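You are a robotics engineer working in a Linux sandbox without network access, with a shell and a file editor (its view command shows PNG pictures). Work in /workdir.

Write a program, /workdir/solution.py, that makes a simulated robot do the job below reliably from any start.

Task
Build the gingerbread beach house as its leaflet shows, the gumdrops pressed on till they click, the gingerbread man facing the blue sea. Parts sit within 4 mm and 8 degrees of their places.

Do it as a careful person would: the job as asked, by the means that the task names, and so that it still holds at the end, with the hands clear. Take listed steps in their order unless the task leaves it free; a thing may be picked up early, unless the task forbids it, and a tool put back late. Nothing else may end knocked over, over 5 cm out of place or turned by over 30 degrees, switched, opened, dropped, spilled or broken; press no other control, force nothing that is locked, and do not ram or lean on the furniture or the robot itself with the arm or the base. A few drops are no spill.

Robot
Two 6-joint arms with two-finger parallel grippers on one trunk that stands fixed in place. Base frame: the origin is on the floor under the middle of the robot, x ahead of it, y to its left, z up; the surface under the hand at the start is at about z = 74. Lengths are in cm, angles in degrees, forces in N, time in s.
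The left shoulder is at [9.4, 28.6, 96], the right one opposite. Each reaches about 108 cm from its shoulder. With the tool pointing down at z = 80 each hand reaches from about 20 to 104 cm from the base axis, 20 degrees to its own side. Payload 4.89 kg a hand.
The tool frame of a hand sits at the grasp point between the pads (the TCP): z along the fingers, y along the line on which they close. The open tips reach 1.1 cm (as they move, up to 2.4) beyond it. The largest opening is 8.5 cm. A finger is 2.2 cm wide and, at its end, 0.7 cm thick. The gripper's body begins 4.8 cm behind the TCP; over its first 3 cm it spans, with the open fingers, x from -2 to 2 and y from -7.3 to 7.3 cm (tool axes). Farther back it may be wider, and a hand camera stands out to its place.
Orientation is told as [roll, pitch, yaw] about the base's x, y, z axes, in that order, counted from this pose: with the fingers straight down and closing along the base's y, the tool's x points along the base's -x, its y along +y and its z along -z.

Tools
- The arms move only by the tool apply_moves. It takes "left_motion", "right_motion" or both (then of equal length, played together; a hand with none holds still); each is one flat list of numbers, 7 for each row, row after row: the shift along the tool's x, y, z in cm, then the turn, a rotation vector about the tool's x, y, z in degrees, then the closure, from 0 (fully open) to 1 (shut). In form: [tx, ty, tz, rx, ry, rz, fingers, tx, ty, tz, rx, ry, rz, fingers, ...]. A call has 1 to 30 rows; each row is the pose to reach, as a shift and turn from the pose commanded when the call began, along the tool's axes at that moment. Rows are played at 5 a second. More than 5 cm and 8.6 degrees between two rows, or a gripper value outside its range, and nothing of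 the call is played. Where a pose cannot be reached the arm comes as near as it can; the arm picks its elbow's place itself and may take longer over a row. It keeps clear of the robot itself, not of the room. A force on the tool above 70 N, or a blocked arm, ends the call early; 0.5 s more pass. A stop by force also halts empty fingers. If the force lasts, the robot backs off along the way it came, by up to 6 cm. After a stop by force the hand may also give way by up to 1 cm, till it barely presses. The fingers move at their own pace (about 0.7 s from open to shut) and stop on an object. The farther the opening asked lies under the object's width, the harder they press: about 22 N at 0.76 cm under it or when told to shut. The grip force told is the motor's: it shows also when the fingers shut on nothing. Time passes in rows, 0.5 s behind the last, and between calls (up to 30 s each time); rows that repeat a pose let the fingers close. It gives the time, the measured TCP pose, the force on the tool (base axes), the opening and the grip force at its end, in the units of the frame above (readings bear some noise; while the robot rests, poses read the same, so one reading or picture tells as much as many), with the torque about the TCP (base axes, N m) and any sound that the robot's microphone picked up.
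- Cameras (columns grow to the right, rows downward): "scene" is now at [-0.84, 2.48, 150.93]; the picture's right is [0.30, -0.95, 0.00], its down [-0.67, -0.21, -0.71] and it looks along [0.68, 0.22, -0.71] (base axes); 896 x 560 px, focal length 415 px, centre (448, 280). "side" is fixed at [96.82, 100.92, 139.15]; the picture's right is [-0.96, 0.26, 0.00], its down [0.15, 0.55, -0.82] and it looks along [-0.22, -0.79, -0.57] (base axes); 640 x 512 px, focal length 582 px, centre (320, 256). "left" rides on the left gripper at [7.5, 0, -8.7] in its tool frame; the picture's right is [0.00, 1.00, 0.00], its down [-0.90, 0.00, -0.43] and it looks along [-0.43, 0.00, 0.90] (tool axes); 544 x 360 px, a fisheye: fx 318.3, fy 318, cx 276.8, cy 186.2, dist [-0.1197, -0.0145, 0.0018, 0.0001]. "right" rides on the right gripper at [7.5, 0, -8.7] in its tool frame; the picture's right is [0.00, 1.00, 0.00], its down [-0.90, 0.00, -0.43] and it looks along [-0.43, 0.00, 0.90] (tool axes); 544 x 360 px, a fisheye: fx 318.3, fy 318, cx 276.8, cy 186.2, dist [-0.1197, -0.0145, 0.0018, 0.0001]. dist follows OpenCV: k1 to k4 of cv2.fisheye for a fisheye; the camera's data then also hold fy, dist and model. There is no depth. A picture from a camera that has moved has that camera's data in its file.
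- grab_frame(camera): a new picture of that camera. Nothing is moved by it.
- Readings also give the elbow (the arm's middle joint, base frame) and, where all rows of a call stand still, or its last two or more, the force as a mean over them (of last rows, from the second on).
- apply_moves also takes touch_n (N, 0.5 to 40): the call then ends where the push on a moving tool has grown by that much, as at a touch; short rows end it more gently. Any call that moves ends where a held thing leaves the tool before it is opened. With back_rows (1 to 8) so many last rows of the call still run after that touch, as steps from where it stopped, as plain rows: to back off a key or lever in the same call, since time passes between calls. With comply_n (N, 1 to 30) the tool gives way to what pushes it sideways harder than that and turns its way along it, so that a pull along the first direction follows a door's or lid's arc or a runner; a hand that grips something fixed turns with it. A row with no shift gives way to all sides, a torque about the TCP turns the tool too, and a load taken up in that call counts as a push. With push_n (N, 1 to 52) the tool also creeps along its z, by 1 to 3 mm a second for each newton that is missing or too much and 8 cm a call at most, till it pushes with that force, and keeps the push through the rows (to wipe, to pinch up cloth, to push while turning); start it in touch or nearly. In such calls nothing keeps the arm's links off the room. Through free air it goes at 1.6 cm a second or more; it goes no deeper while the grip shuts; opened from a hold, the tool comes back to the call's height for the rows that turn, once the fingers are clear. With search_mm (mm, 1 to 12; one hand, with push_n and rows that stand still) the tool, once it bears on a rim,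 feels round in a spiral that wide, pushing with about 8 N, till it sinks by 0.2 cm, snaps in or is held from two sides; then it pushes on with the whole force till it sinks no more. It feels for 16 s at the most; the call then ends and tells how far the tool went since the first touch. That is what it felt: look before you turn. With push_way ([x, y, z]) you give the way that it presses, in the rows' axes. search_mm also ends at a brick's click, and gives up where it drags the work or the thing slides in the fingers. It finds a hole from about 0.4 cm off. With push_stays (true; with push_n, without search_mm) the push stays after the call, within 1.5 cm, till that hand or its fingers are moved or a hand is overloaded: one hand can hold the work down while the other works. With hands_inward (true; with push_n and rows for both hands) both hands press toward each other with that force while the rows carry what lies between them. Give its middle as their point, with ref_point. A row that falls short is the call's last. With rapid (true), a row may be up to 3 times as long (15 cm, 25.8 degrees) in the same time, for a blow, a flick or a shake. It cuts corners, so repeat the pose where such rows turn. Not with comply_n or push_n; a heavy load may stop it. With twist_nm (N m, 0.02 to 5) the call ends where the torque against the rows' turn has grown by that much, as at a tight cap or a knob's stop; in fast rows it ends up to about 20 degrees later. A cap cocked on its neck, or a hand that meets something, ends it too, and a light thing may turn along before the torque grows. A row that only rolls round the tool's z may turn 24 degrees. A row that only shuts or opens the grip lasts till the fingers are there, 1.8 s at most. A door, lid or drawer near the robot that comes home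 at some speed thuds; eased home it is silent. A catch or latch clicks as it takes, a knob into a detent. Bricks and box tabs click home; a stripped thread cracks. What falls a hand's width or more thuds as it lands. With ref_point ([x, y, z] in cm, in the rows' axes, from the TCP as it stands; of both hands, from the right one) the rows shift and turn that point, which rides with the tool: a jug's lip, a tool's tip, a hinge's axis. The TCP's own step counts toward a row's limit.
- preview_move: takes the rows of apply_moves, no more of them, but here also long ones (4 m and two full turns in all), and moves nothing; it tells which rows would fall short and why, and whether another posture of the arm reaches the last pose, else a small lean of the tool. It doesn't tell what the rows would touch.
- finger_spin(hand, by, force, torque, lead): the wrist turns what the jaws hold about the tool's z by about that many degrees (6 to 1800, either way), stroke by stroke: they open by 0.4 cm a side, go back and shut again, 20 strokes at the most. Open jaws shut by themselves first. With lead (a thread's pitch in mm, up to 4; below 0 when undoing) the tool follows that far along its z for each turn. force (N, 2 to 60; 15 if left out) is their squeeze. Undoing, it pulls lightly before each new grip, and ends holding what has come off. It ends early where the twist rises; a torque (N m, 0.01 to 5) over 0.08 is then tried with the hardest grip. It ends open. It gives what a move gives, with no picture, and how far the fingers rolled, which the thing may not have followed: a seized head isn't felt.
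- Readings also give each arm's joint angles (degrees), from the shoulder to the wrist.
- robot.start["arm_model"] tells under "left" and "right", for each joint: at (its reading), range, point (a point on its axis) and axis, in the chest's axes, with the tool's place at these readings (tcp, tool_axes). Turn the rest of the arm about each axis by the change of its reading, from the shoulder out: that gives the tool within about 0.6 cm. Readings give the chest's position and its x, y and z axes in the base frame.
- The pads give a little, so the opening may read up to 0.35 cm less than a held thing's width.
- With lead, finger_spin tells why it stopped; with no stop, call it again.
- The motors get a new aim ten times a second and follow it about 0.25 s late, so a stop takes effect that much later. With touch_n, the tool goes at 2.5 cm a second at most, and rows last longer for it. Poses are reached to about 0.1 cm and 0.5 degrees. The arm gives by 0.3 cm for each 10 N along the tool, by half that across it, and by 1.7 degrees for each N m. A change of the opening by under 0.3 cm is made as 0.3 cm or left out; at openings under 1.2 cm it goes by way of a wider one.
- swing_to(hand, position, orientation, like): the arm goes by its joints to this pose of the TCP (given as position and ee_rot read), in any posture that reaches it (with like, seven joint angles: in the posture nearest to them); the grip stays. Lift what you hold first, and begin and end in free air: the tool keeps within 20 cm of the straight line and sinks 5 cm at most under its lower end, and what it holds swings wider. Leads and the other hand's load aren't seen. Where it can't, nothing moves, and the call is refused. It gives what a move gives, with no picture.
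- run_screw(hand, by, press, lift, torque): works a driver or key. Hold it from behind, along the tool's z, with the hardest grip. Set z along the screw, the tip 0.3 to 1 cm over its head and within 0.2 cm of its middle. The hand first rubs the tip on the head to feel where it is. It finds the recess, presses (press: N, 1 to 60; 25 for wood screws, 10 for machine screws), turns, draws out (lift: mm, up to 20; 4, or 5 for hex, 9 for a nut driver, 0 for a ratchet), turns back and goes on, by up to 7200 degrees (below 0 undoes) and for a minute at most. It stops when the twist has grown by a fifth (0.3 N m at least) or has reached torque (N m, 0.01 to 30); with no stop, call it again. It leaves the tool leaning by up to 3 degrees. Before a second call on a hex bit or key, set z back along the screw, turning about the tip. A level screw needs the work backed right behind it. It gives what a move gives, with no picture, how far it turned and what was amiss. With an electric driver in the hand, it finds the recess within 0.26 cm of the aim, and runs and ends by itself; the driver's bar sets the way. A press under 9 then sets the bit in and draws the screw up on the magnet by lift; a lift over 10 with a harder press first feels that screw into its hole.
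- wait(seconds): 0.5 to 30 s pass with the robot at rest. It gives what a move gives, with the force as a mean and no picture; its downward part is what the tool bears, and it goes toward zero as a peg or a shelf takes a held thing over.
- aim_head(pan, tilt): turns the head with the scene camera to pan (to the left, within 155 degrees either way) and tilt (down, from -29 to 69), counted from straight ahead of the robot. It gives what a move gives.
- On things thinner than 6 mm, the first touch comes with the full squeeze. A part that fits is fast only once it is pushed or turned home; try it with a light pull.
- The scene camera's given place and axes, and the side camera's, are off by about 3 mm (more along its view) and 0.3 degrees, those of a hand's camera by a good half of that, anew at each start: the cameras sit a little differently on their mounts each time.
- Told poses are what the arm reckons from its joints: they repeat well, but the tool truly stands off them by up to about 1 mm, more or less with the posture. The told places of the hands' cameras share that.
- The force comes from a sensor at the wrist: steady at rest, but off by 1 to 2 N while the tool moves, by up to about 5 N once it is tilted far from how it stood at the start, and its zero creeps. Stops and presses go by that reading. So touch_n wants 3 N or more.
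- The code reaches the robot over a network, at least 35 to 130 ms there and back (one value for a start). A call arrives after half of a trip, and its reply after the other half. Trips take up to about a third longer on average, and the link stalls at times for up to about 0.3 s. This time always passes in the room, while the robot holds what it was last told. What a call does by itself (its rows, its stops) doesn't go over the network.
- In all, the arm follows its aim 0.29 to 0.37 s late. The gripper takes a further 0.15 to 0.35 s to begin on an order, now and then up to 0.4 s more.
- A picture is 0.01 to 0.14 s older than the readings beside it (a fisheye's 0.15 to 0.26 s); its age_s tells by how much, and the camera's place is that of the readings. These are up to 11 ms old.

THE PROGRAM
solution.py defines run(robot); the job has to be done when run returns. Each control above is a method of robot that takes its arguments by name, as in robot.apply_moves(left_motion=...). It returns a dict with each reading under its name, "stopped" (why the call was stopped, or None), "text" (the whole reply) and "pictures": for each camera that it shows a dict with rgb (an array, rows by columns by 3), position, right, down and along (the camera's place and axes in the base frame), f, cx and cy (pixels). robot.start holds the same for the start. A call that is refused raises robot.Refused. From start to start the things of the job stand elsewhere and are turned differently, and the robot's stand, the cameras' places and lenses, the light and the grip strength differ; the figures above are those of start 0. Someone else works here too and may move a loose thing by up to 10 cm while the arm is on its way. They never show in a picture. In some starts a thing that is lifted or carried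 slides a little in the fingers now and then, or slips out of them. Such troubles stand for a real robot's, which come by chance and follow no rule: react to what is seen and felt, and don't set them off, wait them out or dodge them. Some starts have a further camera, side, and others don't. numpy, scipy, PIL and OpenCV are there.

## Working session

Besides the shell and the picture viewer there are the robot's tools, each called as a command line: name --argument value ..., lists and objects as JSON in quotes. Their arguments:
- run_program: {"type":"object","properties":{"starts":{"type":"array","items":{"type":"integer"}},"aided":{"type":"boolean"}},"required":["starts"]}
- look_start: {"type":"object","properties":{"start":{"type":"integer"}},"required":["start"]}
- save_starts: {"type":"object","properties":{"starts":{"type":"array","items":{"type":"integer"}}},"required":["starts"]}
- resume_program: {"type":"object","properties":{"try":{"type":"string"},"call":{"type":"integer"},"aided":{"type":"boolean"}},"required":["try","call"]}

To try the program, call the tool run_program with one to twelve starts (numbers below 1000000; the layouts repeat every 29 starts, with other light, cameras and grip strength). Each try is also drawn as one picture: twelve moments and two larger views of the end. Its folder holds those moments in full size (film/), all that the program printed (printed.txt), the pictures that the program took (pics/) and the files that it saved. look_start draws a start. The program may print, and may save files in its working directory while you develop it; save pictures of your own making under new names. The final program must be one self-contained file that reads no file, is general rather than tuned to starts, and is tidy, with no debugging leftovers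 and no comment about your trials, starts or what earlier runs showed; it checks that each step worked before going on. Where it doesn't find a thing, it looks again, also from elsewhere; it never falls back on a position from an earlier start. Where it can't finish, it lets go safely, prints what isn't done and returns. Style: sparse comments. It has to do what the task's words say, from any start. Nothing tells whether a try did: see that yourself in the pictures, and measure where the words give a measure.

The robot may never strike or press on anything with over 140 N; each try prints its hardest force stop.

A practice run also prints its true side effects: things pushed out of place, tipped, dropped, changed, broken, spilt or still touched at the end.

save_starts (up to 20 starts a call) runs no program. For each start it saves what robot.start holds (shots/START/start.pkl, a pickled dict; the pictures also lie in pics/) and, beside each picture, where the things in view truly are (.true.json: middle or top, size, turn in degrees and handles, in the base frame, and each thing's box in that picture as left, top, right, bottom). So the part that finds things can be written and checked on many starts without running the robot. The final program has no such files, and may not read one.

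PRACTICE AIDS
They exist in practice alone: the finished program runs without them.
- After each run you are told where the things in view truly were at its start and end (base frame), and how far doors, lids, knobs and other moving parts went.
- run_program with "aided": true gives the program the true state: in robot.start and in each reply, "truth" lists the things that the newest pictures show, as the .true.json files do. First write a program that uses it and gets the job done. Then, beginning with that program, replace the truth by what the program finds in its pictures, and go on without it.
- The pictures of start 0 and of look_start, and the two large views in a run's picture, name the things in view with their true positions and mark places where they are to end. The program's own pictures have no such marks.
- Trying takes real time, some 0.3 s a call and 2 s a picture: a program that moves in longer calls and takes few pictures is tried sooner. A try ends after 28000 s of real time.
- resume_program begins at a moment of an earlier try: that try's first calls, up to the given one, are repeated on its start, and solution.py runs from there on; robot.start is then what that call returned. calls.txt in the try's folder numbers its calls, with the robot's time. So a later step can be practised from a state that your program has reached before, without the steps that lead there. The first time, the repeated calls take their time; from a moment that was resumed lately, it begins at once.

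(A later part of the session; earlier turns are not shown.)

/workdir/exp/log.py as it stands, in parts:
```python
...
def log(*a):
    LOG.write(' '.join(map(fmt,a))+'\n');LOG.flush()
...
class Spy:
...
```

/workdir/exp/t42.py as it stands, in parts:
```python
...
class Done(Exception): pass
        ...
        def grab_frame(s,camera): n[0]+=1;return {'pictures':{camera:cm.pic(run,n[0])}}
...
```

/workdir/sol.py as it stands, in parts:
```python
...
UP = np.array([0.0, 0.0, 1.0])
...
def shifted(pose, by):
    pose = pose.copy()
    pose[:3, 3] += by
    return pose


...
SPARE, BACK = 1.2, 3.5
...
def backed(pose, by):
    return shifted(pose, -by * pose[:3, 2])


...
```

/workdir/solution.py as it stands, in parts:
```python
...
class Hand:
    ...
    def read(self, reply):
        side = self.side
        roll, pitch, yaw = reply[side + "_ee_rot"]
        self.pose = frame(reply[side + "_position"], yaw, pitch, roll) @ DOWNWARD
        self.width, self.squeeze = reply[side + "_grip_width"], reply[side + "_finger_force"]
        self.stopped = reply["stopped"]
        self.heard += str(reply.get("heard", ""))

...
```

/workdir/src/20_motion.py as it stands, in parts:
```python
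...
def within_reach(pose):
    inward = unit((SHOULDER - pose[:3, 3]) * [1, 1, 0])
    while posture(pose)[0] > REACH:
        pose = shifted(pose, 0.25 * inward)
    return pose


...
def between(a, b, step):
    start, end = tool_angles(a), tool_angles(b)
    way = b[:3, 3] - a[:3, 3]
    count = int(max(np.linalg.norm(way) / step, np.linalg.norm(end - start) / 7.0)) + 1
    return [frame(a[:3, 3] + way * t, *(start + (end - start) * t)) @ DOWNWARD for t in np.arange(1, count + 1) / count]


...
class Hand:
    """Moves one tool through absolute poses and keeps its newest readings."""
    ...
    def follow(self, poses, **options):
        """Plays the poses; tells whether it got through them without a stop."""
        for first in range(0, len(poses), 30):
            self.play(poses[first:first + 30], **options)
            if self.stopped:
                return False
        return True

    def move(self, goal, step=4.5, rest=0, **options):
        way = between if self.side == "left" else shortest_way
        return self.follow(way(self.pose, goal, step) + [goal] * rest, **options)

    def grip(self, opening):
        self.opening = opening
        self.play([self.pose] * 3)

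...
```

```bash
cd /workdir && tail -c +29001 src/60_build.py; cat exp/log.py exp/run1.py exp/sum.sh exp/v.sh exp/ends.py; cat build.py final.py
```

```text
import time,traceback
LOG=open('log.txt','w')
def fmt(x):
    if isinstance(x,(list,tuple)) and x and all(isinstance(a,(float,np.floating)) for a in x): x=np.array(x)
    return str((np.round(x,2)+0.).tolist()).replace(' ','') if isinstance(x,(np.ndarray,np.floating,float)) else str(x)
def log(*a):
    LOG.write(' '.join(map(fmt,a))+'\n');LOG.flush()
log.watch=None
def kit(u,v,z):
    k=np.sqrt(.5);return np.array([80-k*u+k*v,25-k*u-k*v,z])
def unkit(X):
    k=np.sqrt(.5);X=np.asarray(X,float);return np.stack([-k*(X[...,0]-80)-k*(X[...,1]-25),k*(X[...,0]-80)-k*(X[...,1]-25),X[...,2]],-1)
class Spy:
    def __init__(s,r):
        s.r=r;s.start=r.start;s.Refused=r.Refused;s.n=0;s.truth=r.start.get('truth',[]);s.t0=time.time();s.pics=0
    def __getattr__(s,k):
        def f(**kw):
            o=getattr(s.r,k)(**kw);s.n+=1
            T=o.get('truth') or []
            if T: s.truth=T
            if k=='grab_frame':
                s.pics+=1;log(f'  #{s.n} pic',kw['camera'],s.pics);return o
            side='right' if 'right_motion' in kw else 'left'
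            rows=len(kw.get(side+'_motion',[]))//7;x=''
            if log.watch and T:
                roll,pitch,yaw=o[side+'_ee_rot'];P=frame(o[side+'_position'],yaw,pitch,roll)@DOWNWARD
                C=[t for t in T if log.watch.split()[-1] in t['name']]
                if C:
                    t=min(C,key=lambda t:np.linalg.norm(t['centre']-P[:3,3]));x=f"held {fmt(apply(inverse(P),t['centre']))} y{t['yaw']-round(yaw):.0f} t{t['tilt']}"
            st=o['stopped'] or ''
            st='TOUCH'+st.split()[3] if 'changed by as much' in st else st[:90]
            log(f'  #{s.n} t{o["clock"]:.0f}/{time.time()-s.t0:.0f}',side[0]*(side=='right')+str(rows),''.join(f'{a[0]}{b}' for a,b in kw.items() if 'motion' not in a and a!='push_way'),unkit(o[side+'_position']),'F',np.round(o.get(side+'_mean force',o[side+'_force']),1),'w',o[side+'_grip_width'],o[side+'_finger_force'],st,'HEARD '+str(o['heard']) if 'heard' in o else '',x)
            return o
        return f
_search=Builder.search
def _search2(self,kind,scan,part=None):
    import pickle
    n=self.robot.pics
    pickle.dump(([(p.kind.name,p.pose,p.share,p.floor,p.lost,STEPS.index(p.step) if p.step else None,p.home) for p in self.parts],self.fixed,self.mat,self.clutter,self.table,self.board,self.fix,self.balance,self.snags),open(f'state{n}.pkl','wb'))
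    log('SEARCH',kind.name,n);t=time.time()
    ok=_search(self,kind,scan,part)
    for x in self.robot.truth:
        if kind.name.split()[-1] in x['name'] and (x['tilt']>2 or kind in (DECK,ROOF,PALM,RIDGE,MAN,TRUNK,SURFBOARD)): log('  truth',x['name'],unkit(x['centre']),x['yaw'],x['tilt'])
    log('searched',ok,round(time.time()-t),self.robot.pics-n)
    return ok
Builder.search=_search2
_run=run
def run(robot):
    robot=Spy(robot)
    try: _run(robot)
    except Exception: log(traceback.format_exc());raise
    robot.grab_frame(camera='scene')
    for t in robot.truth: log('END',t['name'],unkit(t['centre'])-[-5.55,9.32,0],t['yaw'],t['tilt'])
#!/bin/bash
# one line per step
grep -E "^STEP|^short|^placed|^pressed|^in hand|^relook|^board again|SETBACK|TROUBLE|^refound|^twisted|Error" $1/log.txt | awk '/^STEP/{printf "\n%s %s:",substr($2,1,6),substr($3,1,5);next} /^short/{n=split($0,a," ");printf " s%s",a[n-1];next} /^relook/{printf " R%s/%s/%s",$2,$3,$4;next} /^board again/{next} /^placed/{printf " P%s%s",$2,$3;next} /^pressed/{printf " p%s%s",$2,$3;next} /^in hand/{printf " H%s%s%s",$3,$4,$5;next} {printf " | %s",$0}';echo
#!/bin/bash
# compact log: v.sh RUNDIR FROMCALL TOCALL
awk -v a=${2:-0} -v b=${3:-99999} '/^  #/{n=substr($1,2)+0} n>=a&&n<=b' $1/log.txt | grep -v -E "pic left|^found|^stock|^board |^END|^$| w 8\.[45]" | sed -E 's/stopped in row ([0-9]+) \(left hand\): the held thing left the tool[^H]*/LEFT(\1) /; s/ t[0-9]+\/[0-9]+//; s/  +/ /g' | cut -c1-${4:-170}
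import sys,re,glob,numpy as np
NOM={'stilt':[(a,b,78.3) for a in(-5.7,5.7) for b in(-4.5,4.5)],'deck':[(0,0,80.8)],'gable':[(0,2.8,84.25),(0,-2.8,84.25)],'wall':[(3.2,0,83.15),(-3.2,0,83.15)],'roof':[(3.13,0,88.0),(-3.13,0,88.0)],'candy':[(0,0,89.5)],'trunk':[(-12.6*-1,2.6,82)],'top':[(12.6,2.6,88.25)],'surfboard':[(9.6,-6.8,79.05)],'man':[(13.4,-4.4,78.65)]}
for r in sys.argv[1:]:
    out=[];n=0;rows=[]
    for l in open(r+'/log.txt'):
        m=re.match(r'END (.*) (\[.*\]) (\S+) (\S+)',l)
        if m: rows.append((m[1].split()[-1],np.array(eval(m[2])),float(m[3]),float(m[4])))
    sh=np.array([-4.95,-4.95,0])*(int(r.split('start')[1])%29==6)
    for k,p,y,t in rows:
        d=min((p-sh-q for q in NOM[k]),key=np.linalg.norm);n+=1
        sym={'top':60,'man':360,'stilt':1,'trunk':1}.get(k,180);y0={'wall':135,'top':135,'man':-135}.get(k,45);dy=(y-y0+sym/2)%sym-sym/2
        dt=0 if k=='candy' else t-35*(k=='roof')
        if np.linalg.norm(d)>.19 or abs(dy)>3.5 or abs(dt)>2.5: out.append(f"{k}{np.round(d,2).tolist()}y{dy:.0f}t{dt:.0f}".replace(' ',''))
    print(r[5:],n,' '.join(out[:7]))
import sys,glob
# usage: build.py [extra files...]; 'upto=NN' limits the modules
upto=99;extra=[];out='solution.py'
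for a in sys.argv[1:]:
    if a.startswith('upto='): upto=int(a[5:])
    elif a.startswith('out='): out=a[4:]
    else: extra.append(a)
fs=[f for f in sorted(glob.glob('src/[0-9]*.py')) if int(f[4:6])<=upto]
open(out,'w').write((''.join(open(f).read() for f in fs+extra)).rstrip()+'\n')
import glob,re,ast,sys
text=''.join(open(f).read() for f in sorted(glob.glob('src/[0-9]*.py')))
lines=[l for l in text.splitlines() if not re.match(r'\s*log(\(|\.watch)',l)]
text='\n'.join(lines).rstrip()+'\n'
text=text.replace("            cost, grasp, place = best_grasp(corner_grasps()","            _, grasp, place = best_grasp(corner_grasps()")
tree=ast.parse(text)
open('solution.py','w').write(text)
loads={n.id for n in ast.walk(tree) if isinstance(n,ast.Name) and isinstance(n.ctx,ast.Load)}|{n.attr for n in ast.walk(tree) if isinstance(n,ast.Attribute) and isinstance(n.ctx,ast.Load)}
for n in ast.walk(tree):
    if isinstance(n,(ast.FunctionDef,ast.ClassDef)) and n.name not in loads and not n.name.startswith('__'): print('unused def',n.name)
    if isinstance(n,ast.Attribute) and isinstance(n.ctx,ast.Store) and n.attr not in loads: print('unused attr',n.attr,n.lineno)
    if isinstance(n,ast.FunctionDef):
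        l={m.id for m in ast.walk(n) if isinstance(m,ast.Name) and isinstance(m.ctx,ast.Load)}
        for m in ast.walk(n):
            if isinstance(m,ast.Name) and isinstance(m.ctx,ast.Store) and m.id not in l and m.id!='_': print('unused local',n.name,m.id,m.lineno)
        for a in n.args.args:
            if a.arg not in l and a.arg!='self': print('unused arg',n.name,a.arg)
for n in tree.body:
    if isinstance(n,ast.Assign):
        for m in ast.walk(n):
            if isinstance(m,ast.Name) and isinstance(m.ctx,ast.Store) and m.id not in loads: print('unused global',m.id)
    if isinstance(n,(ast.Import,ast.ImportFrom)):
        for a in n.names:
            if (a.asname or a.name) not in loads: print('unused import',a.name)
import builtins
stores={n.id for n in ast.walk(tree) if isinstance(n,ast.Name) and isinstance(n.ctx,ast.Store)}|{n.name for n in ast.walk(tree) if isinstance(n,(ast.FunctionDef,ast.ClassDef,ast.ExceptHandler))}|{n.arg for n in ast.walk(tree) if isinstance(n,ast.arg)}|{a.asname or a.name for n in tree.body if isinstance(n,(ast.Import,ast.ImportFrom)) for a in n.names}|set(dir(builtins))
print('undefined',{n.id for n in ast.walk(tree) if isinstance(n,ast.Name)}-stores)
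print(len(lines),'lines; longest',max(map(len,lines)), 'over 125:',sum(len(l)>125 for l in lines))
```

```bash
cd /workdir && python3 build.py exp/log.py exp/run1.py && python3 -c "import ast;ast.parse(open('solution.py').read())"
```

```text
(no output)
```

run_program --starts '[261,262,263,264,265,266]' --aided true

```text
start 261: the program ran to its end; ended at 784 s after 458 calls; force stops 0; side effects: none; picture: runs/042_start261/film.png
truly, at the start (base frame, cm): candy stilt middle [59.9, 22.8, 77.9], turned -135.0 degrees; candy stilt middle [56.5, 19.4, 77.9], turned -135.0 degrees; candy stilt middle [53.1, 16.1, 77.9], turned -135.0 degrees; candy stilt middle [49.7, 12.7, 77.9], turned -135.0 degrees; gingerbread deck middle [106.4, 33.7, 76.0], turned 124.0 degrees; gingerbread gable middle [100.5, 44.5, 79.8], turned -135.0 degrees; gingerbread wall middle [94.0, 51.0, 77.6], turned -135.0 degrees; gingerbread roof middle [81.9, 40.3, 75.8], turned -135.0 degrees; gingerbread gable middle [97.2, 47.7, 79.8], turned -135.0 degrees; gingerbread wall middle [90.7, 54.2, 77.6], turned -135.0 degrees; gingerbread roof middle [75.4, 33.8, 75.8], turned -135.0 degrees; ridge candy middle [87.1, 45.5, 76.2], turned -135.0 degrees; palm trunk middle [61.3, 3.0, 81.6], turned -135.0 degrees; palm top middle [74.0, 8.3, 75.6], turned -54.0 degrees; cookie surfboard middle [62.6, 15.9, 78.6], turned -135.0 degrees; gingerbread man middle [56.4, 9.8, 78.3], turned -135.0 degrees
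truly, at the end (base frame, cm): candy stilt middle [83.3, 21.4, 78.3], turned -120.0 degrees; candy stilt middle [91.3, 29.5, 78.3], turned -136.0 degrees; candy stilt middle [89.7, 15.1, 78.3], turned -135.0 degrees; candy stilt middle [97.8, 23.2, 78.3], turned -120.0 degrees; gingerbread deck middle [90.5, 22.2, 80.8], turned 45.0 degrees; gingerbread gable middle [88.5, 24.2, 84.2], turned -135.0 degrees; gingerbread wall middle [88.3, 20.0, 83.1], turned 135.0 degrees; gingerbread roof middle [88.4, 19.9, 88.0], turned -135.0 degrees; gingerbread gable middle [92.5, 20.2, 84.2], turned -135.0 degrees; gingerbread wall middle [92.8, 24.5, 83.1], turned 135.0 degrees; gingerbread roof middle [92.7, 24.4, 88.0], turned -135.0 degrees; ridge candy middle [90.5, 22.2, 89.5], turned -135.0 degrees; palm trunk middle [83.4, 11.6, 82.0], turned -120.0 degrees; palm top middle [83.4, 11.6, 88.2], turned -44.0 degrees; cookie surfboard middle [78.9, 20.4, 79.0], turned -135.0 degrees; gingerbread man middle [77.9, 16.0, 78.6], turned -135.0 degrees
The beach house is built.

start 262: the program ran to its end; ended at 1029 s after 573 calls; force stops 0; side effects: none; picture: runs/042_start262/film.png
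truly, at the start (base frame, cm): candy stilt middle [59.9, 22.8, 77.9], turned -135.0 degrees; candy stilt middle [56.5, 19.4, 77.9], turned -135.0 degrees; candy stilt middle [53.1, 16.1, 77.9], turned -135.0 degrees; candy stilt middle [49.7, 12.7, 77.9], turned -135.0 degrees; gingerbread deck middle [106.3, 36.5, 76.0], turned -135.0 degrees; gingerbread gable middle [100.5, 44.5, 79.8], turned -135.0 degrees; gingerbread wall middle [94.0, 51.0, 77.6], turned -135.0 degrees; gingerbread roof middle [81.9, 40.3, 75.8], turned -135.0 degrees; gingerbread gable middle [97.2, 47.7, 79.8], turned -135.0 degrees; gingerbread wall middle [90.7, 54.2, 77.6], turned -135.0 degrees; gingerbread roof middle [70.8, 35.7, 75.8], turned 46.0 degrees; ridge candy middle [87.1, 45.5, 76.2], turned -135.0 degrees; palm trunk middle [61.3, 3.0, 81.6], turned -135.0 degrees; palm top middle [64.6, 8.6, 75.6], turned -64.0 degrees; cookie surfboard middle [62.6, 15.9, 78.6], turned -135.0 degrees; gingerbread man middle [56.4, 9.8, 78.3], turned -135.0 degrees
truly, at the end (base frame, cm): candy stilt middle [83.3, 21.5, 78.3], turned -121.0 degrees; candy stilt middle [91.4, 29.5, 78.3], turned -128.0 degrees; candy stilt middle [89.7, 15.1, 78.3], turned -134.0 degrees; candy stilt middle [97.8, 23.2, 78.3], turned -121.0 degrees; gingerbread deck middle [90.5, 22.3, 80.8], turned -135.0 degrees; gingerbread gable middle [88.5, 24.2, 84.2], turned -134.0 degrees; gingerbread wall middle [88.4, 20.0, 83.1], turned 136.0 degrees; gingerbread roof middle [88.3, 20.1, 88.0], turned -134.0 degrees; gingerbread gable middle [92.6, 20.3, 84.2], turned -134.0 degrees; gingerbread wall middle [92.9, 24.6, 83.1], turned 136.0 degrees; gingerbread roof middle [92.7, 24.5, 88.0], turned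 46.0 degrees; ridge candy middle [90.5, 22.3, 89.5], turned -134.0 degrees; palm trunk middle [83.4, 11.6, 82.0], turned -120.0 degrees; palm top middle [83.4, 11.6, 88.2], turned -46.0 degrees; cookie surfboard middle [78.9, 20.3, 79.0], turned -135.0 degrees; gingerbread man middle [77.9, 15.9, 78.6], turned -135.0 degrees
Trying again: the gable left the fingers.
Trying again: the roof is not where it was.
The beach house is built.

start 263: the program ran to its end; ended at 938 s after 517 calls; force stops 0; side effects: none; picture: runs/042_start263/film.png
truly, at the start (base frame, cm): candy stilt middle [59.9, 22.8, 77.9], turned -135.0 degrees; candy stilt middle [56.5, 19.4, 77.9], turned -135.0 degrees; candy stilt middle [53.1, 16.1, 77.9], turned -135.0 degrees; candy stilt middle [49.7, 12.7, 77.9], turned -135.0 degrees; gingerbread deck middle [106.4, 34.2, 76.0], turned -49.0 degrees; gingerbread gable middle [100.5, 44.5, 79.8], turned -135.0 degrees; gingerbread wall middle [94.0, 51.0, 77.6], turned -135.0 degrees; gingerbread roof middle [83.3, 39.3, 75.8], turned -24.0 degrees; gingerbread gable middle [97.2, 47.7, 79.8], turned -135.0 degrees; gingerbread wall middle [90.7, 54.2, 77.6], turned -135.0 degrees; gingerbread roof middle [75.4, 33.8, 75.8], turned -135.0 degrees; ridge candy middle [87.1, 45.5, 76.2], turned -135.0 degrees; palm trunk middle [61.3, 3.0, 81.6], turned -135.0 degrees; palm top middle [69.1, -3.7, 75.6], turned 58.0 degrees; cookie surfboard middle [62.6, 15.9, 78.6], turned -135.0 degrees; gingerbread man middle [56.4, 9.8, 78.3], turned -135.0 degrees
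truly, at the end (base frame, cm): candy stilt middle [83.3, 21.5, 78.3], turned -120.0 degrees; candy stilt middle [91.4, 29.6, 78.3], turned -135.0 degrees; candy stilt middle [89.7, 15.1, 78.3], turned -135.0 degrees; candy stilt middle [97.7, 23.2, 78.3], turned -121.0 degrees; gingerbread deck middle [90.5, 22.3, 80.8], turned -135.0 degrees; gingerbread gable middle [88.5, 24.4, 84.2], turned -135.0 degrees; gingerbread wall middle [88.2, 20.2, 83.1], turned 135.0 degrees; gingerbread roof middle [88.2, 20.2, 88.0], turned 45.0 degrees; gingerbread gable middle [92.5, 20.4, 84.2], turned -135.0 degrees; gingerbread wall middle [92.7, 24.7, 83.1], turned 135.0 degrees; gingerbread roof middle [92.7, 24.5, 88.0], turned -135.0 degrees; ridge candy middle [90.5, 22.3, 89.5], turned -135.0 degrees; palm trunk middle [83.4, 11.6, 82.0], turned -122.0 degrees; palm top middle [83.4, 11.7, 88.2], turned 73.0 degrees; cookie surfboard middle [78.9, 20.4, 79.0], turned -135.0 degrees; gingerbread man middle [77.9, 16.0, 78.6], turned -135.0 degrees
Trying again: the roof is not where it was.
The beach house is built.

start 264: the program ran to its end; ended at 802 s after 455 calls; force stops 0; side effects: none; picture: runs/042_start264/film.png
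truly, at the start (base frame, cm): candy stilt middle [59.9, 22.8, 77.9], turned -135.0 degrees; candy stilt middle [56.5, 19.4, 77.9], turned -135.0 degrees; candy stilt middle [53.1, 16.1, 77.9], turned -135.0 degrees; candy stilt middle [49.7, 12.7, 77.9], turned -135.0 degrees; gingerbread deck middle [106.3, 36.5, 76.0], turned -135.0 degrees; gingerbread gable middle [100.5, 44.5, 79.8], turned -135.0 degrees; gingerbread wall middle [94.0, 51.0, 77.6], turned -135.0 degrees; gingerbread roof middle [81.9, 40.3, 75.8], turned -135.0 degrees; gingerbread gable middle [97.2, 47.7, 79.8], turned -135.0 degrees; gingerbread wall middle [90.7, 54.2, 77.6], turned -135.0 degrees; gingerbread roof middle [75.4, 33.8, 75.8], turned -135.0 degrees; ridge candy middle [87.1, 45.5, 76.2], turned -135.0 degrees; palm trunk middle [61.3, 3.0, 81.6], turned -135.0 degrees; palm top middle [68.0, 9.8, 75.6], turned -135.0 degrees; cookie surfboard middle [62.6, 15.9, 78.6], turned -135.0 degrees; gingerbread man middle [56.4, 9.8, 78.3], turned -135.0 degrees
truly, at the end (base frame, cm): candy stilt middle [83.3, 21.5, 78.3], turned -121.0 degrees; candy stilt middle [91.4, 29.5, 78.3], turned -135.0 degrees; candy stilt middle [89.7, 15.1, 78.3], turned -135.0 degrees; candy stilt middle [97.8, 23.2, 78.3], turned -120.0 degrees; gingerbread deck middle [90.6, 22.3, 80.8], turned -135.0 degrees; gingerbread gable middle [88.5, 24.2, 84.2], turned -134.0 degrees; gingerbread wall middle [88.4, 20.0, 83.1], turned 136.0 degrees; gingerbread roof middle [88.4, 20.0, 88.0], turned -134.0 degrees; gingerbread gable middle [92.6, 20.3, 84.2], turned -134.0 degrees; gingerbread wall middle [92.8, 24.5, 83.1], turned 135.0 degrees; gingerbread roof middle [92.8, 24.5, 88.0], turned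 -134.0 degrees; ridge candy middle [90.6, 22.3, 89.5], turned -134.0 degrees; palm trunk middle [83.4, 11.6, 82.0], turned -121.0 degrees; palm top middle [83.4, 11.6, 88.2], turned -106.0 degrees; cookie surfboard middle [78.9, 20.4, 79.0], turned -135.0 degrees; gingerbread man middle [77.9, 16.0, 78.6], turned -135.0 degrees
The beach house is built.

start 265: the program ran to its end; ended at 815 s after 454 calls; force stops 0; side effects: none; picture: runs/042_start265/film.png
truly, at the start (base frame, cm): candy stilt middle [59.9, 22.8, 77.9], turned -135.0 degrees; candy stilt middle [56.5, 19.4, 77.9], turned -135.0 degrees; candy stilt middle [53.1, 16.1, 77.9], turned -135.0 degrees; candy stilt middle [49.7, 12.7, 77.9], turned -135.0 degrees; gingerbread deck middle [109.4, 34.6, 76.0], turned 24.0 degrees; gingerbread gable middle [100.5, 44.5, 79.8], turned -135.0 degrees; gingerbread wall middle [94.0, 51.0, 77.6], turned -135.0 degrees; gingerbread roof middle [77.2, 44.7, 75.8], turned -38.0 degrees; gingerbread gable middle [97.2, 47.7, 79.8], turned -135.0 degrees; gingerbread wall middle [90.7, 54.2, 77.6], turned -135.0 degrees; gingerbread roof middle [75.4, 33.8, 75.8], turned -135.0 degrees; ridge candy middle [87.1, 45.5, 76.2], turned -135.0 degrees; palm trunk middle [61.3, 3.0, 81.6], turned -135.0 degrees; palm top middle [75.2, 3.1, 75.6], turned 95.0 degrees; cookie surfboard middle [62.6, 15.9, 78.6], turned -135.0 degrees; gingerbread man middle [56.4, 9.8, 78.3], turned -135.0 degrees
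truly, at the end (base frame, cm): candy stilt middle [83.3, 21.5, 78.3], turned -121.0 degrees; candy stilt middle [91.4, 29.5, 78.3], turned -135.0 degrees; candy stilt middle [89.7, 15.1, 78.3], turned -136.0 degrees; candy stilt middle [97.8, 23.2, 78.3], turned -120.0 degrees; gingerbread deck middle [90.6, 22.3, 80.8], turned 45.0 degrees; gingerbread gable middle [88.5, 24.3, 84.2], turned -135.0 degrees; gingerbread wall middle [88.2, 20.1, 83.1], turned 135.0 degrees; gingerbread roof middle [88.2, 20.2, 88.0], turned 45.0 degrees; gingerbread gable middle [92.5, 20.3, 84.2], turned -135.0 degrees; gingerbread wall middle [92.8, 24.6, 83.1], turned 135.0 degrees; gingerbread roof middle [92.7, 24.6, 88.0], turned -135.0 degrees; ridge candy middle [90.5, 22.3, 89.5], turned -135.0 degrees; palm trunk middle [83.5, 11.6, 82.0], turned -120.0 degrees; palm top middle [83.5, 11.6, 88.2], turned 75.0 degrees; cookie surfboard middle [79.0, 20.3, 79.0], turned -135.0 degrees; gingerbread man middle [77.9, 16.0, 78.6], turned -134.0 degrees
The beach house is built.

start 266: the program ran to its end; ended at 918 s after 531 calls; force stops 0; side effects: none; picture: runs/042_start266/film.png
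truly, at the start (base frame, cm): candy stilt middle [59.9, 22.8, 77.9], turned -135.0 degrees; candy stilt middle [56.5, 19.4, 77.9], turned -135.0 degrees; candy stilt middle [53.1, 16.1, 77.9], turned -135.0 degrees; candy stilt middle [49.7, 12.7, 77.9], turned -135.0 degrees; gingerbread deck middle [106.1, 32.8, 76.0], turned 147.0 degrees; gingerbread gable middle [100.5, 44.5, 79.8], turned -135.0 degrees; gingerbread wall middle [94.0, 51.0, 77.6], turned -135.0 degrees; gingerbread roof middle [81.9, 41.3, 75.8], turned -144.0 degrees; gingerbread gable middle [97.2, 47.7, 79.8], turned -135.0 degrees; gingerbread wall middle [90.7, 54.2, 77.6], turned -135.0 degrees; gingerbread roof middle [69.2, 28.4, 75.8], turned 173.0 degrees; ridge candy middle [87.1, 45.5, 76.2], turned -135.0 degrees; palm trunk middle [61.3, 3.0, 81.6], turned -135.0 degrees; palm top middle [67.0, -3.7, 75.6], turned 64.0 degrees; cookie surfboard middle [62.6, 15.9, 78.6], turned -135.0 degrees; gingerbread man middle [56.4, 9.8, 78.3], turned -135.0 degrees
truly, at the end (base frame, cm): candy stilt middle [83.3, 21.4, 78.3], turned -120.0 degrees; candy stilt middle [91.3, 29.5, 78.3], turned -136.0 degrees; candy stilt middle [89.7, 15.1, 78.3], turned -135.0 degrees; candy stilt middle [97.8, 23.2, 78.3], turned -122.0 degrees; gingerbread deck middle [90.6, 22.4, 80.8], turned -135.0 degrees; gingerbread gable middle [88.5, 24.3, 84.2], turned -135.0 degrees; gingerbread wall middle [88.3, 20.0, 83.1], turned 135.0 degrees; gingerbread roof middle [92.7, 24.5, 88.0], turned -135.0 degrees; gingerbread gable middle [92.6, 20.3, 84.2], turned -135.0 degrees; gingerbread wall middle [92.8, 24.5, 83.1], turned 135.0 degrees; gingerbread roof middle [88.4, 20.1, 88.0], turned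 -135.0 degrees; ridge candy middle [90.6, 22.3, 89.5], turned -135.0 degrees; palm trunk middle [83.4, 11.5, 82.0], turned -122.0 degrees; palm top middle [83.4, 11.5, 88.2], turned 132.0 degrees; cookie surfboard middle [78.9, 20.4, 79.0], turned -135.0 degrees; gingerbread man middle [78.0, 16.0, 78.6], turned -135.0 degrees
Trying again: the gable left the fingers.
The beach house is built.
```

```bash
cd /workdir && python3 exp/ends.py runs/042* && for r in runs/042*; do echo $r; exp/sum.sh $r | grep -E "^(gable|wall|ginger|surfb|rearr)|SETBACK" | cut -c1-260; done
```

```text
042_start261 16 roof[0.09,0.23,0.0]y0t0
042_start262 16 
042_start263 16 
042_start264 16 
042_start265 16 
042_start266 16 
runs/042_start261
gable 0.87: R0.86/0.87/0.79 s1.16 s0.52 s-0.06 P0.89[0.03,-0.01,-0.02]
gable 1.49: R0.9/0.92/0.81 s1.23 s0.0 P0.87[-0.04,0.06,-0.04]
wall 1.51: R0.91/0.89/0.85 s6.9 s2.23 s2.13 s-0.09 P0.74[0.05,-0.3,0.23]
wall 0.68: R0.9/0.88/0.81 s6.88 s-0.09 P0.73[-0.08,0.05,-0.11]
ginger man: R0.92/0.93/0.82 s1.17 s-0.16 P0.88[-0.03,-0.06,-0.09]
surfbo 1.86: R0.9/0.92/0.76 s1.48 s-0.02 P0.91[-0.01,0.0,0.01] P0.76[-0.11,0.04,-0.03] P0.81[0.1,-0.07,0.09] P0.7[0.02,-0.01,0.03] P0.72[-0.04,-0.02,0.04] P0.79[0.01,-0.08,-0.1] P0.82[0.02,-0.06,-0.14] P0.73[0.03,-0.03,0.06]
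runs/042_start262
gable 0.87: R0.85/0.89/0.81 s1.17 s0.0 P0.88[-0.05,0.01,-0.05]
gable 1.5: R0.87/0.89/0.82 | SETBACK the gable left the fingers | refound gable 0.74 [-28.16,0.78,79.91] -134.8 0.28
gable 1.41: R0.8/0.85/0.74 s1.2 s0.01 P0.85[0.11,-0.04,0.03]
wall 1.6: R0.91/0.92/0.85 s6.93 s0.29 P0.75[-0.03,-0.14,0.12]
wall 0.77: R0.92/0.93/0.91 s6.87 s0.0 P0.8[-0.02,0.2,-0.05]
roof 1.42: R0.54/0.02/0.71 | SETBACK the roof is not where it was | refound roof 0.74 [5.42,-6.97,75.93] 136.09 0.02
ginger man: R0.9/0.92/0.81 s1.18 s-0.16 P0.89[-0.04,0.02,-0.17]
surfbo 1.55: R0.87/0.94/0.76 s1.54 s0.04 P0.72[-0.01,0.01,-0.06] P0.71[0.03,0.07,0.08] P0.6[0.04,0.0,0.09] P0.67[0.02,0.03,0.04] P0.95[0.02,-0.06,-0.14] P0.79[-0.01,0.01,-0.13] P0.68[0.09,-0.01,0.08] P0.74[0.18,0.1,0.09]
runs/042_start263
gable 0.87: R0.87/0.88/0.8 s1.25 s-0.09 P0.86[0.08,-0.02,0.01]
gable 1.46: R0.85/0.86/0.79 s1.23 s0.01 P0.85[0.05,0.02,-0.04]
wall 1.5: R0.91/0.92/0.88 s6.88 s-0.05 P0.87[0.01,-0.31,0.14]
wall 0.69: R0.9/0.92/0.88 s6.88 s-0.01 P0.8[-0.11,0.01,-0.16]
roof 1.1: R0.53/0.02/0.71 | SETBACK the roof is not where it was | refound roof 0.76 [-6.95,-10.81,75.85] 65.59 0.37
ginger man: R0.9/0.91/0.76 s1.17 s-0.17 P0.89[-0.06,-0.02,-0.14]
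surfbo 1.91: R0.89/0.95/0.77 s1.43 s-0.05 P0.88[-0.03,0.0,-0.06] P0.8[0.09,0.0,0.05] P0.71[0.02,-0.06,0.04] P0.72[-0.03,0.0,-0.01] P0.81[0.01,-0.04,-0.1] P0.82[0.02,-0.05,-0.17] P0.73[-0.01,-0.04,0.11] P0.75[-0.02,-0.1,0.05]
runs/042_start264
gable 0.87: R0.82/0.82/0.77 s1.2 s-0.08 P0.88[-0.08,-0.04,-0.05]
gable 1.48: R0.85/0.88/0.79 s1.29 s-0.09 P0.79[-0.05,-0.08,-0.06]
wall 1.53: R0.88/0.88/0.85 s6.92 s-0.1 P0.61[0.08,-0.3,0.29]
wall 0.68: R0.88/0.9/0.88 s6.87 s0.0 P0.84[-0.06,0.11,-0.07]
ginger man: R0.9/0.91/0.77 s1.2 s-0.17 P0.87[-0.03,0.08,-0.11]
surfbo 1.66: R0.87/0.91/0.69 s1.48 s0.02 P0.88[0.05,0.01,-0.07] P0.75[-0.04,0.02,0.0] P0.76[0.16,0.02,0.04] P0.63[0.03,0.02,0.03] P0.69[0.01,-0.03,-0.07] P0.93[0.05,-0.04,-0.03] P0.77[0.04,0.01,-0.17] P0.62[0.04,-0.01,0.01]
runs/042_start265
gable 0.87: R0.86/0.88/0.79 s1.2 s-0.09 P0.86[0.02,-0.03,0.0]
gable 1.46: R0.86/0.88/0.8 s1.23 s0.01 P0.85[-0.04,0.09,-0.11]
wall 1.44: R0.9/0.9/0.84 s6.89 s-0.01 P0.76[0.1,-0.26,0.33]
wall 0.62: R0.89/0.89/0.84 s6.85 s-0.09 P0.7[0.07,-0.03,-0.02]
ginger man: R0.89/0.93/0.81 s1.22 s-0.14 P0.75[-0.11,-0.08,-0.27]
surfbo 1.29: R0.88/0.95/0.77 s1.49 s0.02 P0.83[0.05,0.04,-0.01] P0.73[-0.02,-0.07,0.05] P0.76[0.16,0.02,-0.04] P0.65[0.02,0.0,0.0] P0.72[-0.01,0.01,-0.02] P0.88[0.04,0.04,-0.13] P0.63[-0.06,-0.13,-0.35] P0.72[0.04,0.04,0.05]
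runs/042_start266
gable 0.87: R0.82/0.85/0.77 | SETBACK the gable left the fingers | refound gable 0.81 [-28.5,-3.82,80.46] 45.25 9.96
gable 1.27: R0.81/0.82/0.81 s1.2 s-0.1 P0.86[-0.19,0.05,-0.18]
gable 1.5: R0.82/0.86/0.77 s1.17 s-0.01 P0.82[-0.15,-0.03,-0.09]
wall 1.36: R0.89/0.89/0.85 s6.92 s2.66 s0.36 p-0.1 P0.58[0.03,-0.49,0.31] P0.6[-0.01,-0.42,0.14]
wall 0.54: R0.91/0.9/0.86 s6.91 s-0.11 P0.84[-0.01,0.04,-0.09]
ginger man: R0.88/0.92/0.79 s1.26 s-0.19 P0.91[-0.04,0.07,-0.2]
surfbo 1.12: R0.88/0.94/0.75 s1.49 s0.0 P0.87[-0.02,0.03,-0.06] P0.77[0.1,0.06,0.07] P0.7[-0.09,0.09,-0.01] P0.59[0.06,0.0,0.03] P0.67[-0.01,0.05,0.0] P0.86[0.06,0.03,-0.13] P0.78[-0.01,0.04,-0.16] P0.67[0.0,0.05,0.11]
```

```bash
cd /workdir && for r in runs/042_start262 runs/042_start266; do echo $r; grep -n -B14 -A3 "SETBACK the gable" $r/log.txt | cut -c1-220; done
```

```text
runs/042_start262
379-  #250 pic left 70
380-placed 0.88 [-0.05,0.01,-0.05] [0.43,-0.09,0.06] 0.87
381-
382-STEP gable 1.5 [-28.25,0.75,76.05] [45.05,-20.0,-0.01] [45.2,-20.0,0.0] 0.0
383-  #251 t454/946 9  [-26.07,-7.18,91.77] F [0.6,0.5,-0.5] w 3.48 0.0   
384-  #252 pic left 71
385-  #253 t456/949 5  [-25.92,0.78,89.6] F [0.0,0.2,0.1] w 3.48 0.1   
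386-  #254 pic left 72
387-relook 0.87 0.89 0.82 [0.05,0.0,-0.04] [-0.06,-0.06,-0.17]
388-  #255 t458/951 3  [-26.84,0.78,87.43] F [-0.7,0.1,0.0] w 1.8 0.1   
389-  #256 t460/953 8 t5 [-27.83,0.76,84.52] F [0.2,0.2,-0.4] w 1.8 0.1   
390-at grasp [0.04,0.03,-0.03]
391-  #257 t462/957 3  [-27.83,0.76,84.53] F [0.1,0.5,-0.2] w 0.6 6.2   
392-  #258 t464/962 6  [-26.67,0.78,89.46] F [0.1,0.6,-0.3] w 0.4 0.0 stopped in row 6 (left hand): the held thing left the tool; the commanded pose is now the   held [1.87,0.07,9.49] y-180 t0
393:SETBACK the gable left the fingers
394-  #259 t466/965 3  [-26.67,0.78,89.46] F [0.2,0.4,-0.4] w 1.59 0.0   held [1.91,0.07,9.58] y-180 t0
395-  #260 t467/967 4  [-25.34,0.77,93.2] F [0.1,0.0,-1.0] w 1.59 0.1   held [1.92,0.06,13.56] y-180 t0
396-SCAN 72
runs/042_start266
362-  #237 t422/880 3  [-0.12,4.93,85.93] F [-0.5,0.0,-0.3] w 0.0 26.8   
363-  #238 t424/881 4  [-0.16,4.91,87.49] F [-0.5,0.0,0.1] w 3.48 0.0   
364-
365-STEP gable 0.87 [-28.23,-3.84,76.01] [44.97,-14.0,0.0] [45.34,-14.0,0.0] 0.0
366-  #239 t427/884 10  [-26.58,-11.9,91.77] F [0.3,0.0,-0.4] w 3.48 0.0   
367-  #240 pic left 66
368-  #241 t429/886 5  [-26.62,-3.83,89.78] F [0.2,-0.4,-0.7] w 3.48 0.2   
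369-  #242 pic left 67
370-relook 0.82 0.85 0.77 [0.0,-0.01,-0.06] [-0.01,-0.01,0.09]
371-  #243 t430/889 3  [-27.17,-3.83,87.67] F [0.4,-0.1,-0.2] w 1.79 0.1   
372-  #244 t432/890 8 t5 [-27.92,-3.81,84.34] F [0.1,-0.5,-0.2] w 1.79 0.1   
373-at grasp [0.0,0.03,0.04]
374-  #245 t434/895 3  [-27.92,-3.81,84.34] F [0.1,-0.3,-0.4] w 0.57 6.4   
375-  #246 t436/898 6  [-27.08,-3.82,89.32] F [0.3,-0.4,-1.0] w 0.39 0.1   held [0.79,0.09,8.9] y-180 t10
376:SETBACK the gable left the fingers
377-  #247 t438/903 3  [-27.08,-3.81,89.34] F [0.4,-0.5,-1.0] w 1.61 0.0   held [0.79,0.1,8.92] y-180 t10
378-  #248 t439/904 4  [-26.08,-3.78,93.2] F [0.2,0.1,-0.9] w 1.61 0.0   held [0.77,0.14,12.9] y-180 t10
379-SCAN 67
```

```bash
cd /workdir && for n in $(ls runs | cut -c1-3 | sort -u | awk '$1>=20'); do echo -n "$n ($(ls -d runs/${n}_* | wc -l)): "; for r in runs/${n}_*; do grep -h -o "the [a-z ]* left the fingers" $r/printed.txt 2>/dev/null | sed "s/the //; s/ left the fingers//; s/^/${r##*start}:/" ; done | tr '\n' ',' | cut -c1-400; echo; done
```

```text
020 (8): 182:red gumdrop,190:red gumdrop,

021 (8): 195:stilt,195:red gumdrop,195:gable,195:palm trunk,195:gingerbread man,195:surfboard,196:stilt,196:stilt,196:red gumdrop,196:wall,196:palm trunk,196:gingerbread man,196:surfboard,197:stilt,197:red gumdrop,197:gable,197:palm trunk,197:gingerbread man,197:surfboard,198:stilt,198:green gumdrop,198:wall,198:palm trunk,198:gingerbread man,198:surfboard,199:stilt,199:red gumdrop,199:gable,199:palm trunk

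022 (2): 197:gable,197:palm trunk,197:gingerbread man,197:surfboard,198:deck,198:red gumdrop,198:gable,198:palm trunk,198:gingerbread man,198:surfboard,

023 (10): 204:stilt,204:stilt,209:roof,211:gingerbread man,211:gingerbread man,

024 (1): 
025 (8): 215:stilt,215:red gumdrop,215:wall,215:ridge,215:palm trunk,220:stilt,220:green gumdrop,220:gable,220:roof,220:palm trunk,

026 (8): 213:stilt,213:green gumdrop,213:wall,213:roof,213:surfboard,213:surfboard,213:surfboard,213:surfboard,214:stilt,214:red gumdrop,214:gable,214:wall,214:palm top,214:surfboard,214:surfboard,214:surfboard,214:surfboard,214:surfboard,214:surfboard,216:stilt,216:stilt,216:red gumdrop,216:wall,216:roof,216:palm trunk,217:stilt,217:stilt,217:red gumdrop,217:wall,217:palm top,217:surfboard,217:surfboard,2

027 (10): 
028 (1): 
029 (1): 
030 (1): 
031 (8): 233:stilt,233:red gumdrop,233:wall,233:roof,233:palm trunk,234:stilt,234:deck,234:green gumdrop,234:gable,234:surfboard,235:stilt,235:stilt,235:green gumdrop,235:wall,235:roof,235:palm trunk,235:palm trunk,236:stilt,236:stilt,236:deck,236:red gumdrop,236:gable,236:wall,236:gingerbread man,237:stilt,237:red gumdrop,237:gable,237:palm trunk,237:palm top,238:stilt,238:red gumdrop,238:gable,238:roof,2

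032 (10): 249:gingerbread man,

033 (10): 253:deck,256:stilt,256:surfboard,257:surfboard,

034 (3): 
035 (1): 
036 (1): 
037 (1): 
038 (1): 
039 (1): 
040 (1): 
041 (3): 
042 (6): 262:gable,266:gable,
```

```bash
cd /workdir && for r in runs/020_start182 runs/020_start190 runs/023_start204 runs/023_start209 runs/023_start211 runs/032_start249; do echo $r; grep -B3 "SETBACK the .* left the fingers" $r/log.txt | cut -c1-200; done; ls runs/042_start262; grep -n "" runs/042_start262/calls.txt | sed -n 255,262p | cut -c1-400
```

```text
runs/020_start182
at grasp [-0.05,0.01,-0.08]
  #239 t448/726 3  [26.47,-2.34,77.86] F [0.3,0.6,0.5] w 1.68 15.0   
  #240 t449/729 4  [26.47,-3.18,81.58] F [0.3,0.1,-0.2] w 1.32 0.1 stopped in row 4 (left hand): the held thing left the tool; the commanded pose is now the   
SETBACK the red gumdrop left the fingers
runs/020_start190
at grasp [-0.04,-0.04,0.0]
  #267 t472/787 3  [25.07,-19.33,76.63] F [0.1,-1.1,-0.3] w 1.56 9.7   
  #268 t473/788 4  [25.29,-21.45,79.86] F [0.5,-0.5,-0.6] w 1.63 0.4   
SETBACK the red gumdrop left the fingers
runs/023_start204
  #82 t189/1038 3  [20.67,-12.93,79.86] F [1.3,-0.4,0.1] w 1.41 15.7   
  #83 t191/1042 7  [21.13,-13.7,85.1] F [1.5,-0.6,-0.7] w 1.41 15.6   held [0.17,0.05,2.02] y-120 t1
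  #84 t193/1046 30  [21.15,-13.72,100.32] F [1.6,0.1,-0.7] w 0.84 0.1 stopped in row 6 (left hand): the held thing left the tool; the commanded pose is now the  HEARD thud held [2.13,4.26,22.58] y-120
SETBACK the stilt left the fingers
--
  #206 t474/1384 3  [16.57,-9.91,77.85] F [1.0,-0.3,0.3] w 1.41 15.7   
  #207 t476/1386 4  [17.05,-10.87,81.7] F [1.2,-0.5,-0.8] w 1.41 14.4   held [1.68,0.04,1.88] y90 t90
  #208 t477/1389 14  [15.45,-10.25,81.92] F [1.0,-0.4,-0.1] w 0.8 0.0 stopped in row 5 (left hand): the held thing left the tool; the commanded pose is now the   held [3.65,-0.01,5.45] y76 t90
SETBACK the stilt left the fingers
runs/023_start209
  #335 t615/1790 3  [-7.91,-20.28,78.28] F [0.4,-0.7,0.8] w 1.6 11.7   
  #336 t616/1792 4  [-7.91,-19.05,82.06] F [0.1,-0.5,-0.5] w 1.6 11.9   held [-0.47,0.08,2.45] y1 t0
  #337 t618/1795 18  [-7.02,-11.19,88.34] F [0.1,-0.1,0.1] w 1.24 0.1 stopped in row 7 (left hand): the held thing left the tool; the commanded pose is now the   held [1.02,2.12,12.82] y-13 t0
SETBACK the roof left the fingers
runs/023_start211
at grasp [0.0,0.04,0.04]
  #406 t690/1932 3  [28.17,-5.85,81.43] F [0.1,-0.6,1.7] w 0.44 30.5   
  #407 t692/1935 6  [31.04,-5.83,84.96] F [0.8,-0.4,1.1] w 0.0 22.2   held [-5.28,-0.02,4.26] y-3 t6
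SETBACK the gingerbread man left the fingers
--
at grasp [-0.01,-0.01,0.03]
  #470 t822/2131 3  [31.33,-5.88,81.14] F [0.6,-1.3,1.1] w 0.44 29.7   held [-1.97,-0.05,2.34] y0 t6
  #471 t824/2135 7  [34.05,-6.14,84.82] F [0.8,-0.7,0.7] w 0.0 26.6 stopped in row 7 (left hand): the held thing left the tool; the commanded pose is now the   held [-7.45,0.21,4.18] y182 t97
SETBACK the gingerbread man left the fingers
runs/032_start249
at grasp [-0.04,0.03,0.07]
  #410 t729/1319 3  [28.11,-5.87,81.46] F [-0.2,-1.6,-3.1] w 0.53 28.5   
  #411 t730/1324 6  [30.94,-5.9,84.93] F [0.3,-1.3,-3.8] w 0.0 24.7 stopped in row 6 (left hand): the held thing left the tool; the commanded pose is now the   held [-3.43,-0.1,6.57] y0 t1
SETBACK the gingerbread man left the fingers
calls.txt
film
film.png
log.txt
pics
printed.txt
solution.py
state135.pkl
state92.pkl
255:255 457.9 s apply_moves
256:256 460.3 s apply_moves
257:257 462.0 s apply_moves
258:258 464.0 s apply_moves
259:259 465.7 s apply_moves
260:260 467.3 s apply_moves
261:261 473.7 s apply_moves
262:262 473.8 s grab_frame
```

```bash
cd /workdir && cat exp/probe.py; cat > exp/e70.py <<'E'
def run(robot):
    robot=Spy(robot)
    hand=Hand(robot,'left');log.watch='gable'
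    hand.grip(OPEN)
    top=shifted(hand.pose,(0.5+1.0)*UP);clear=within_reach(backed(top,BACK))
    hand.follow(between(hand.pose,top,0.6)+between(top,clear,1.5))
    robot.grab_frame(camera='left')
    hand.follow([hand.pose]*3)
    hand.move(shifted(hand.pose,8*UP),step=3)
    hand.move(shifted(hand.pose,(-8,-8,0)),step=4)
    robot.grab_frame(camera='left')
    hand.follow([hand.pose]*3)
    print(open('log.txt').read())
OPEN=0.15
E
python3 build.py exp/log.py exp/e70.py
```

```text
def run(robot):
    s=robot.start
    print({k:v for k,v in s.items() if k.startswith('left_') and 'joint' not in k and 'elbow' not in k},s['stopped'],s.get('heard'))
    for c in ('left','side','scene'):
        try: o=robot.grab_frame(camera=c)
        except robot.Refused: continue
        for t in o['truth']:
            if any(k in t['name'] for k in KEYS): print(c,t['name'],t['centre'],t['yaw'],t['tilt'])
```

resume_program --try "042_start262" --call 256 --aided true

```text
start 262: the program ran to its end; ended at 470 s after 8 calls; force stops 0; side effects: none; picture: runs/043_start262/film.png
truly, at the start (base frame, cm): candy stilt middle [59.9, 22.8, 77.9], turned -135.0 degrees; candy stilt middle [56.5, 19.4, 77.9], turned -135.0 degrees; candy stilt middle [53.1, 16.1, 77.9], turned -135.0 degrees; candy stilt middle [49.7, 12.7, 77.9], turned -135.0 degrees; gingerbread deck middle [106.3, 36.5, 76.0], turned -135.0 degrees; gingerbread gable middle [100.5, 44.5, 79.8], turned -135.0 degrees; gingerbread wall middle [94.0, 51.0, 77.6], turned -135.0 degrees; gingerbread roof middle [81.9, 40.3, 75.8], turned -135.0 degrees; gingerbread gable middle [97.2, 47.7, 79.8], turned -135.0 degrees; gingerbread wall middle [90.7, 54.2, 77.6], turned -135.0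 degrees; gingerbread roof middle [70.8, 35.7, 75.8], turned 46.0 degrees; ridge candy middle [87.1, 45.5, 76.2], turned -135.0 degrees; palm trunk middle [61.3, 3.0, 81.6], turned -135.0 degrees; palm top middle [64.6, 8.6, 75.6], turned -64.0 degrees; cookie surfboard middle [62.6, 15.9, 78.6], turned -135.0 degrees; gingerbread man middle [56.4, 9.8, 78.3], turned -135.0 degrees
truly, at the end (base frame, cm): candy stilt middle [83.3, 21.5, 78.3], turned -121.0 degrees; candy stilt middle [91.4, 29.5, 78.3], turned -128.0 degrees; candy stilt middle [89.7, 15.1, 78.3], turned -134.0 degrees; candy stilt middle [97.8, 23.2, 78.3], turned -121.0 degrees; gingerbread deck middle [90.5, 22.3, 80.8], turned -135.0 degrees; gingerbread gable middle [100.5, 44.5, 79.8], turned -135.0 degrees; gingerbread wall middle [94.0, 51.0, 77.6], turned -135.0 degrees; gingerbread roof middle [81.9, 40.3, 75.8], turned -135.0 degrees; gingerbread gable middle [92.5, 20.4, 84.2], turned -135.0 degrees; gingerbread wall middle [90.7, 54.2, 77.6], turned -135.0 degrees; gingerbread roof middle [70.8, 35.7, 75.8], turned 46.0 degrees; ridge candy middle [87.1, 45.5, 76.2], turned -135.0 degrees; palm trunk middle [61.3, 3.0, 81.6], turned -135.0 degrees; palm top middle [64.6, 8.6, 75.6], turned -63.0 degrees; cookie surfboard middle [62.6, 15.9, 78.6], turned -135.0 degrees; gingerbread man middle [56.4, 9.8, 78.3], turned -135.0 degrees
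  #1 t462/5 3  [-27.82,0.76,84.52] F [0.1,0.6,-0.3] w 0.48 32.3   held [1.15,0.06,4.5] y-180 t0
  #2 t464/9 6  [-26.64,0.76,89.36] F [0.0,0.6,-0.4] w 0.0 27.7 stopped in row 6 (left hand): the held thing left the tool; the commanded pose is now the   held [1.71,0.04,9.55] y-180 t0
  #3 pic left 1
  #4 t465/12 3  [-26.66,0.78,89.34] F [0.1,0.4,-0.2] w 0.0 28.8   held [1.72,0.05,9.52] y-180 t0
  #5 t467/13 3  [-26.7,0.79,97.29] F [0.9,0.6,-0.6] w 0.0 28.8   held [4.43,0.08,16.99] y-180 t0
  #6 t468/15 3  [-15.35,0.76,97.23] F [0.0,0.7,-0.5] w 0.0 28.0   held [13.63,-11.33,8.9] y-180 t0
  #7 pic left 2
  #8 t470/17 3  [-15.34,0.8,97.28] F [-0.4,0.0,-0.2] w 0.0 28.2   held [13.62,-11.31,8.96] y-180 t0
```

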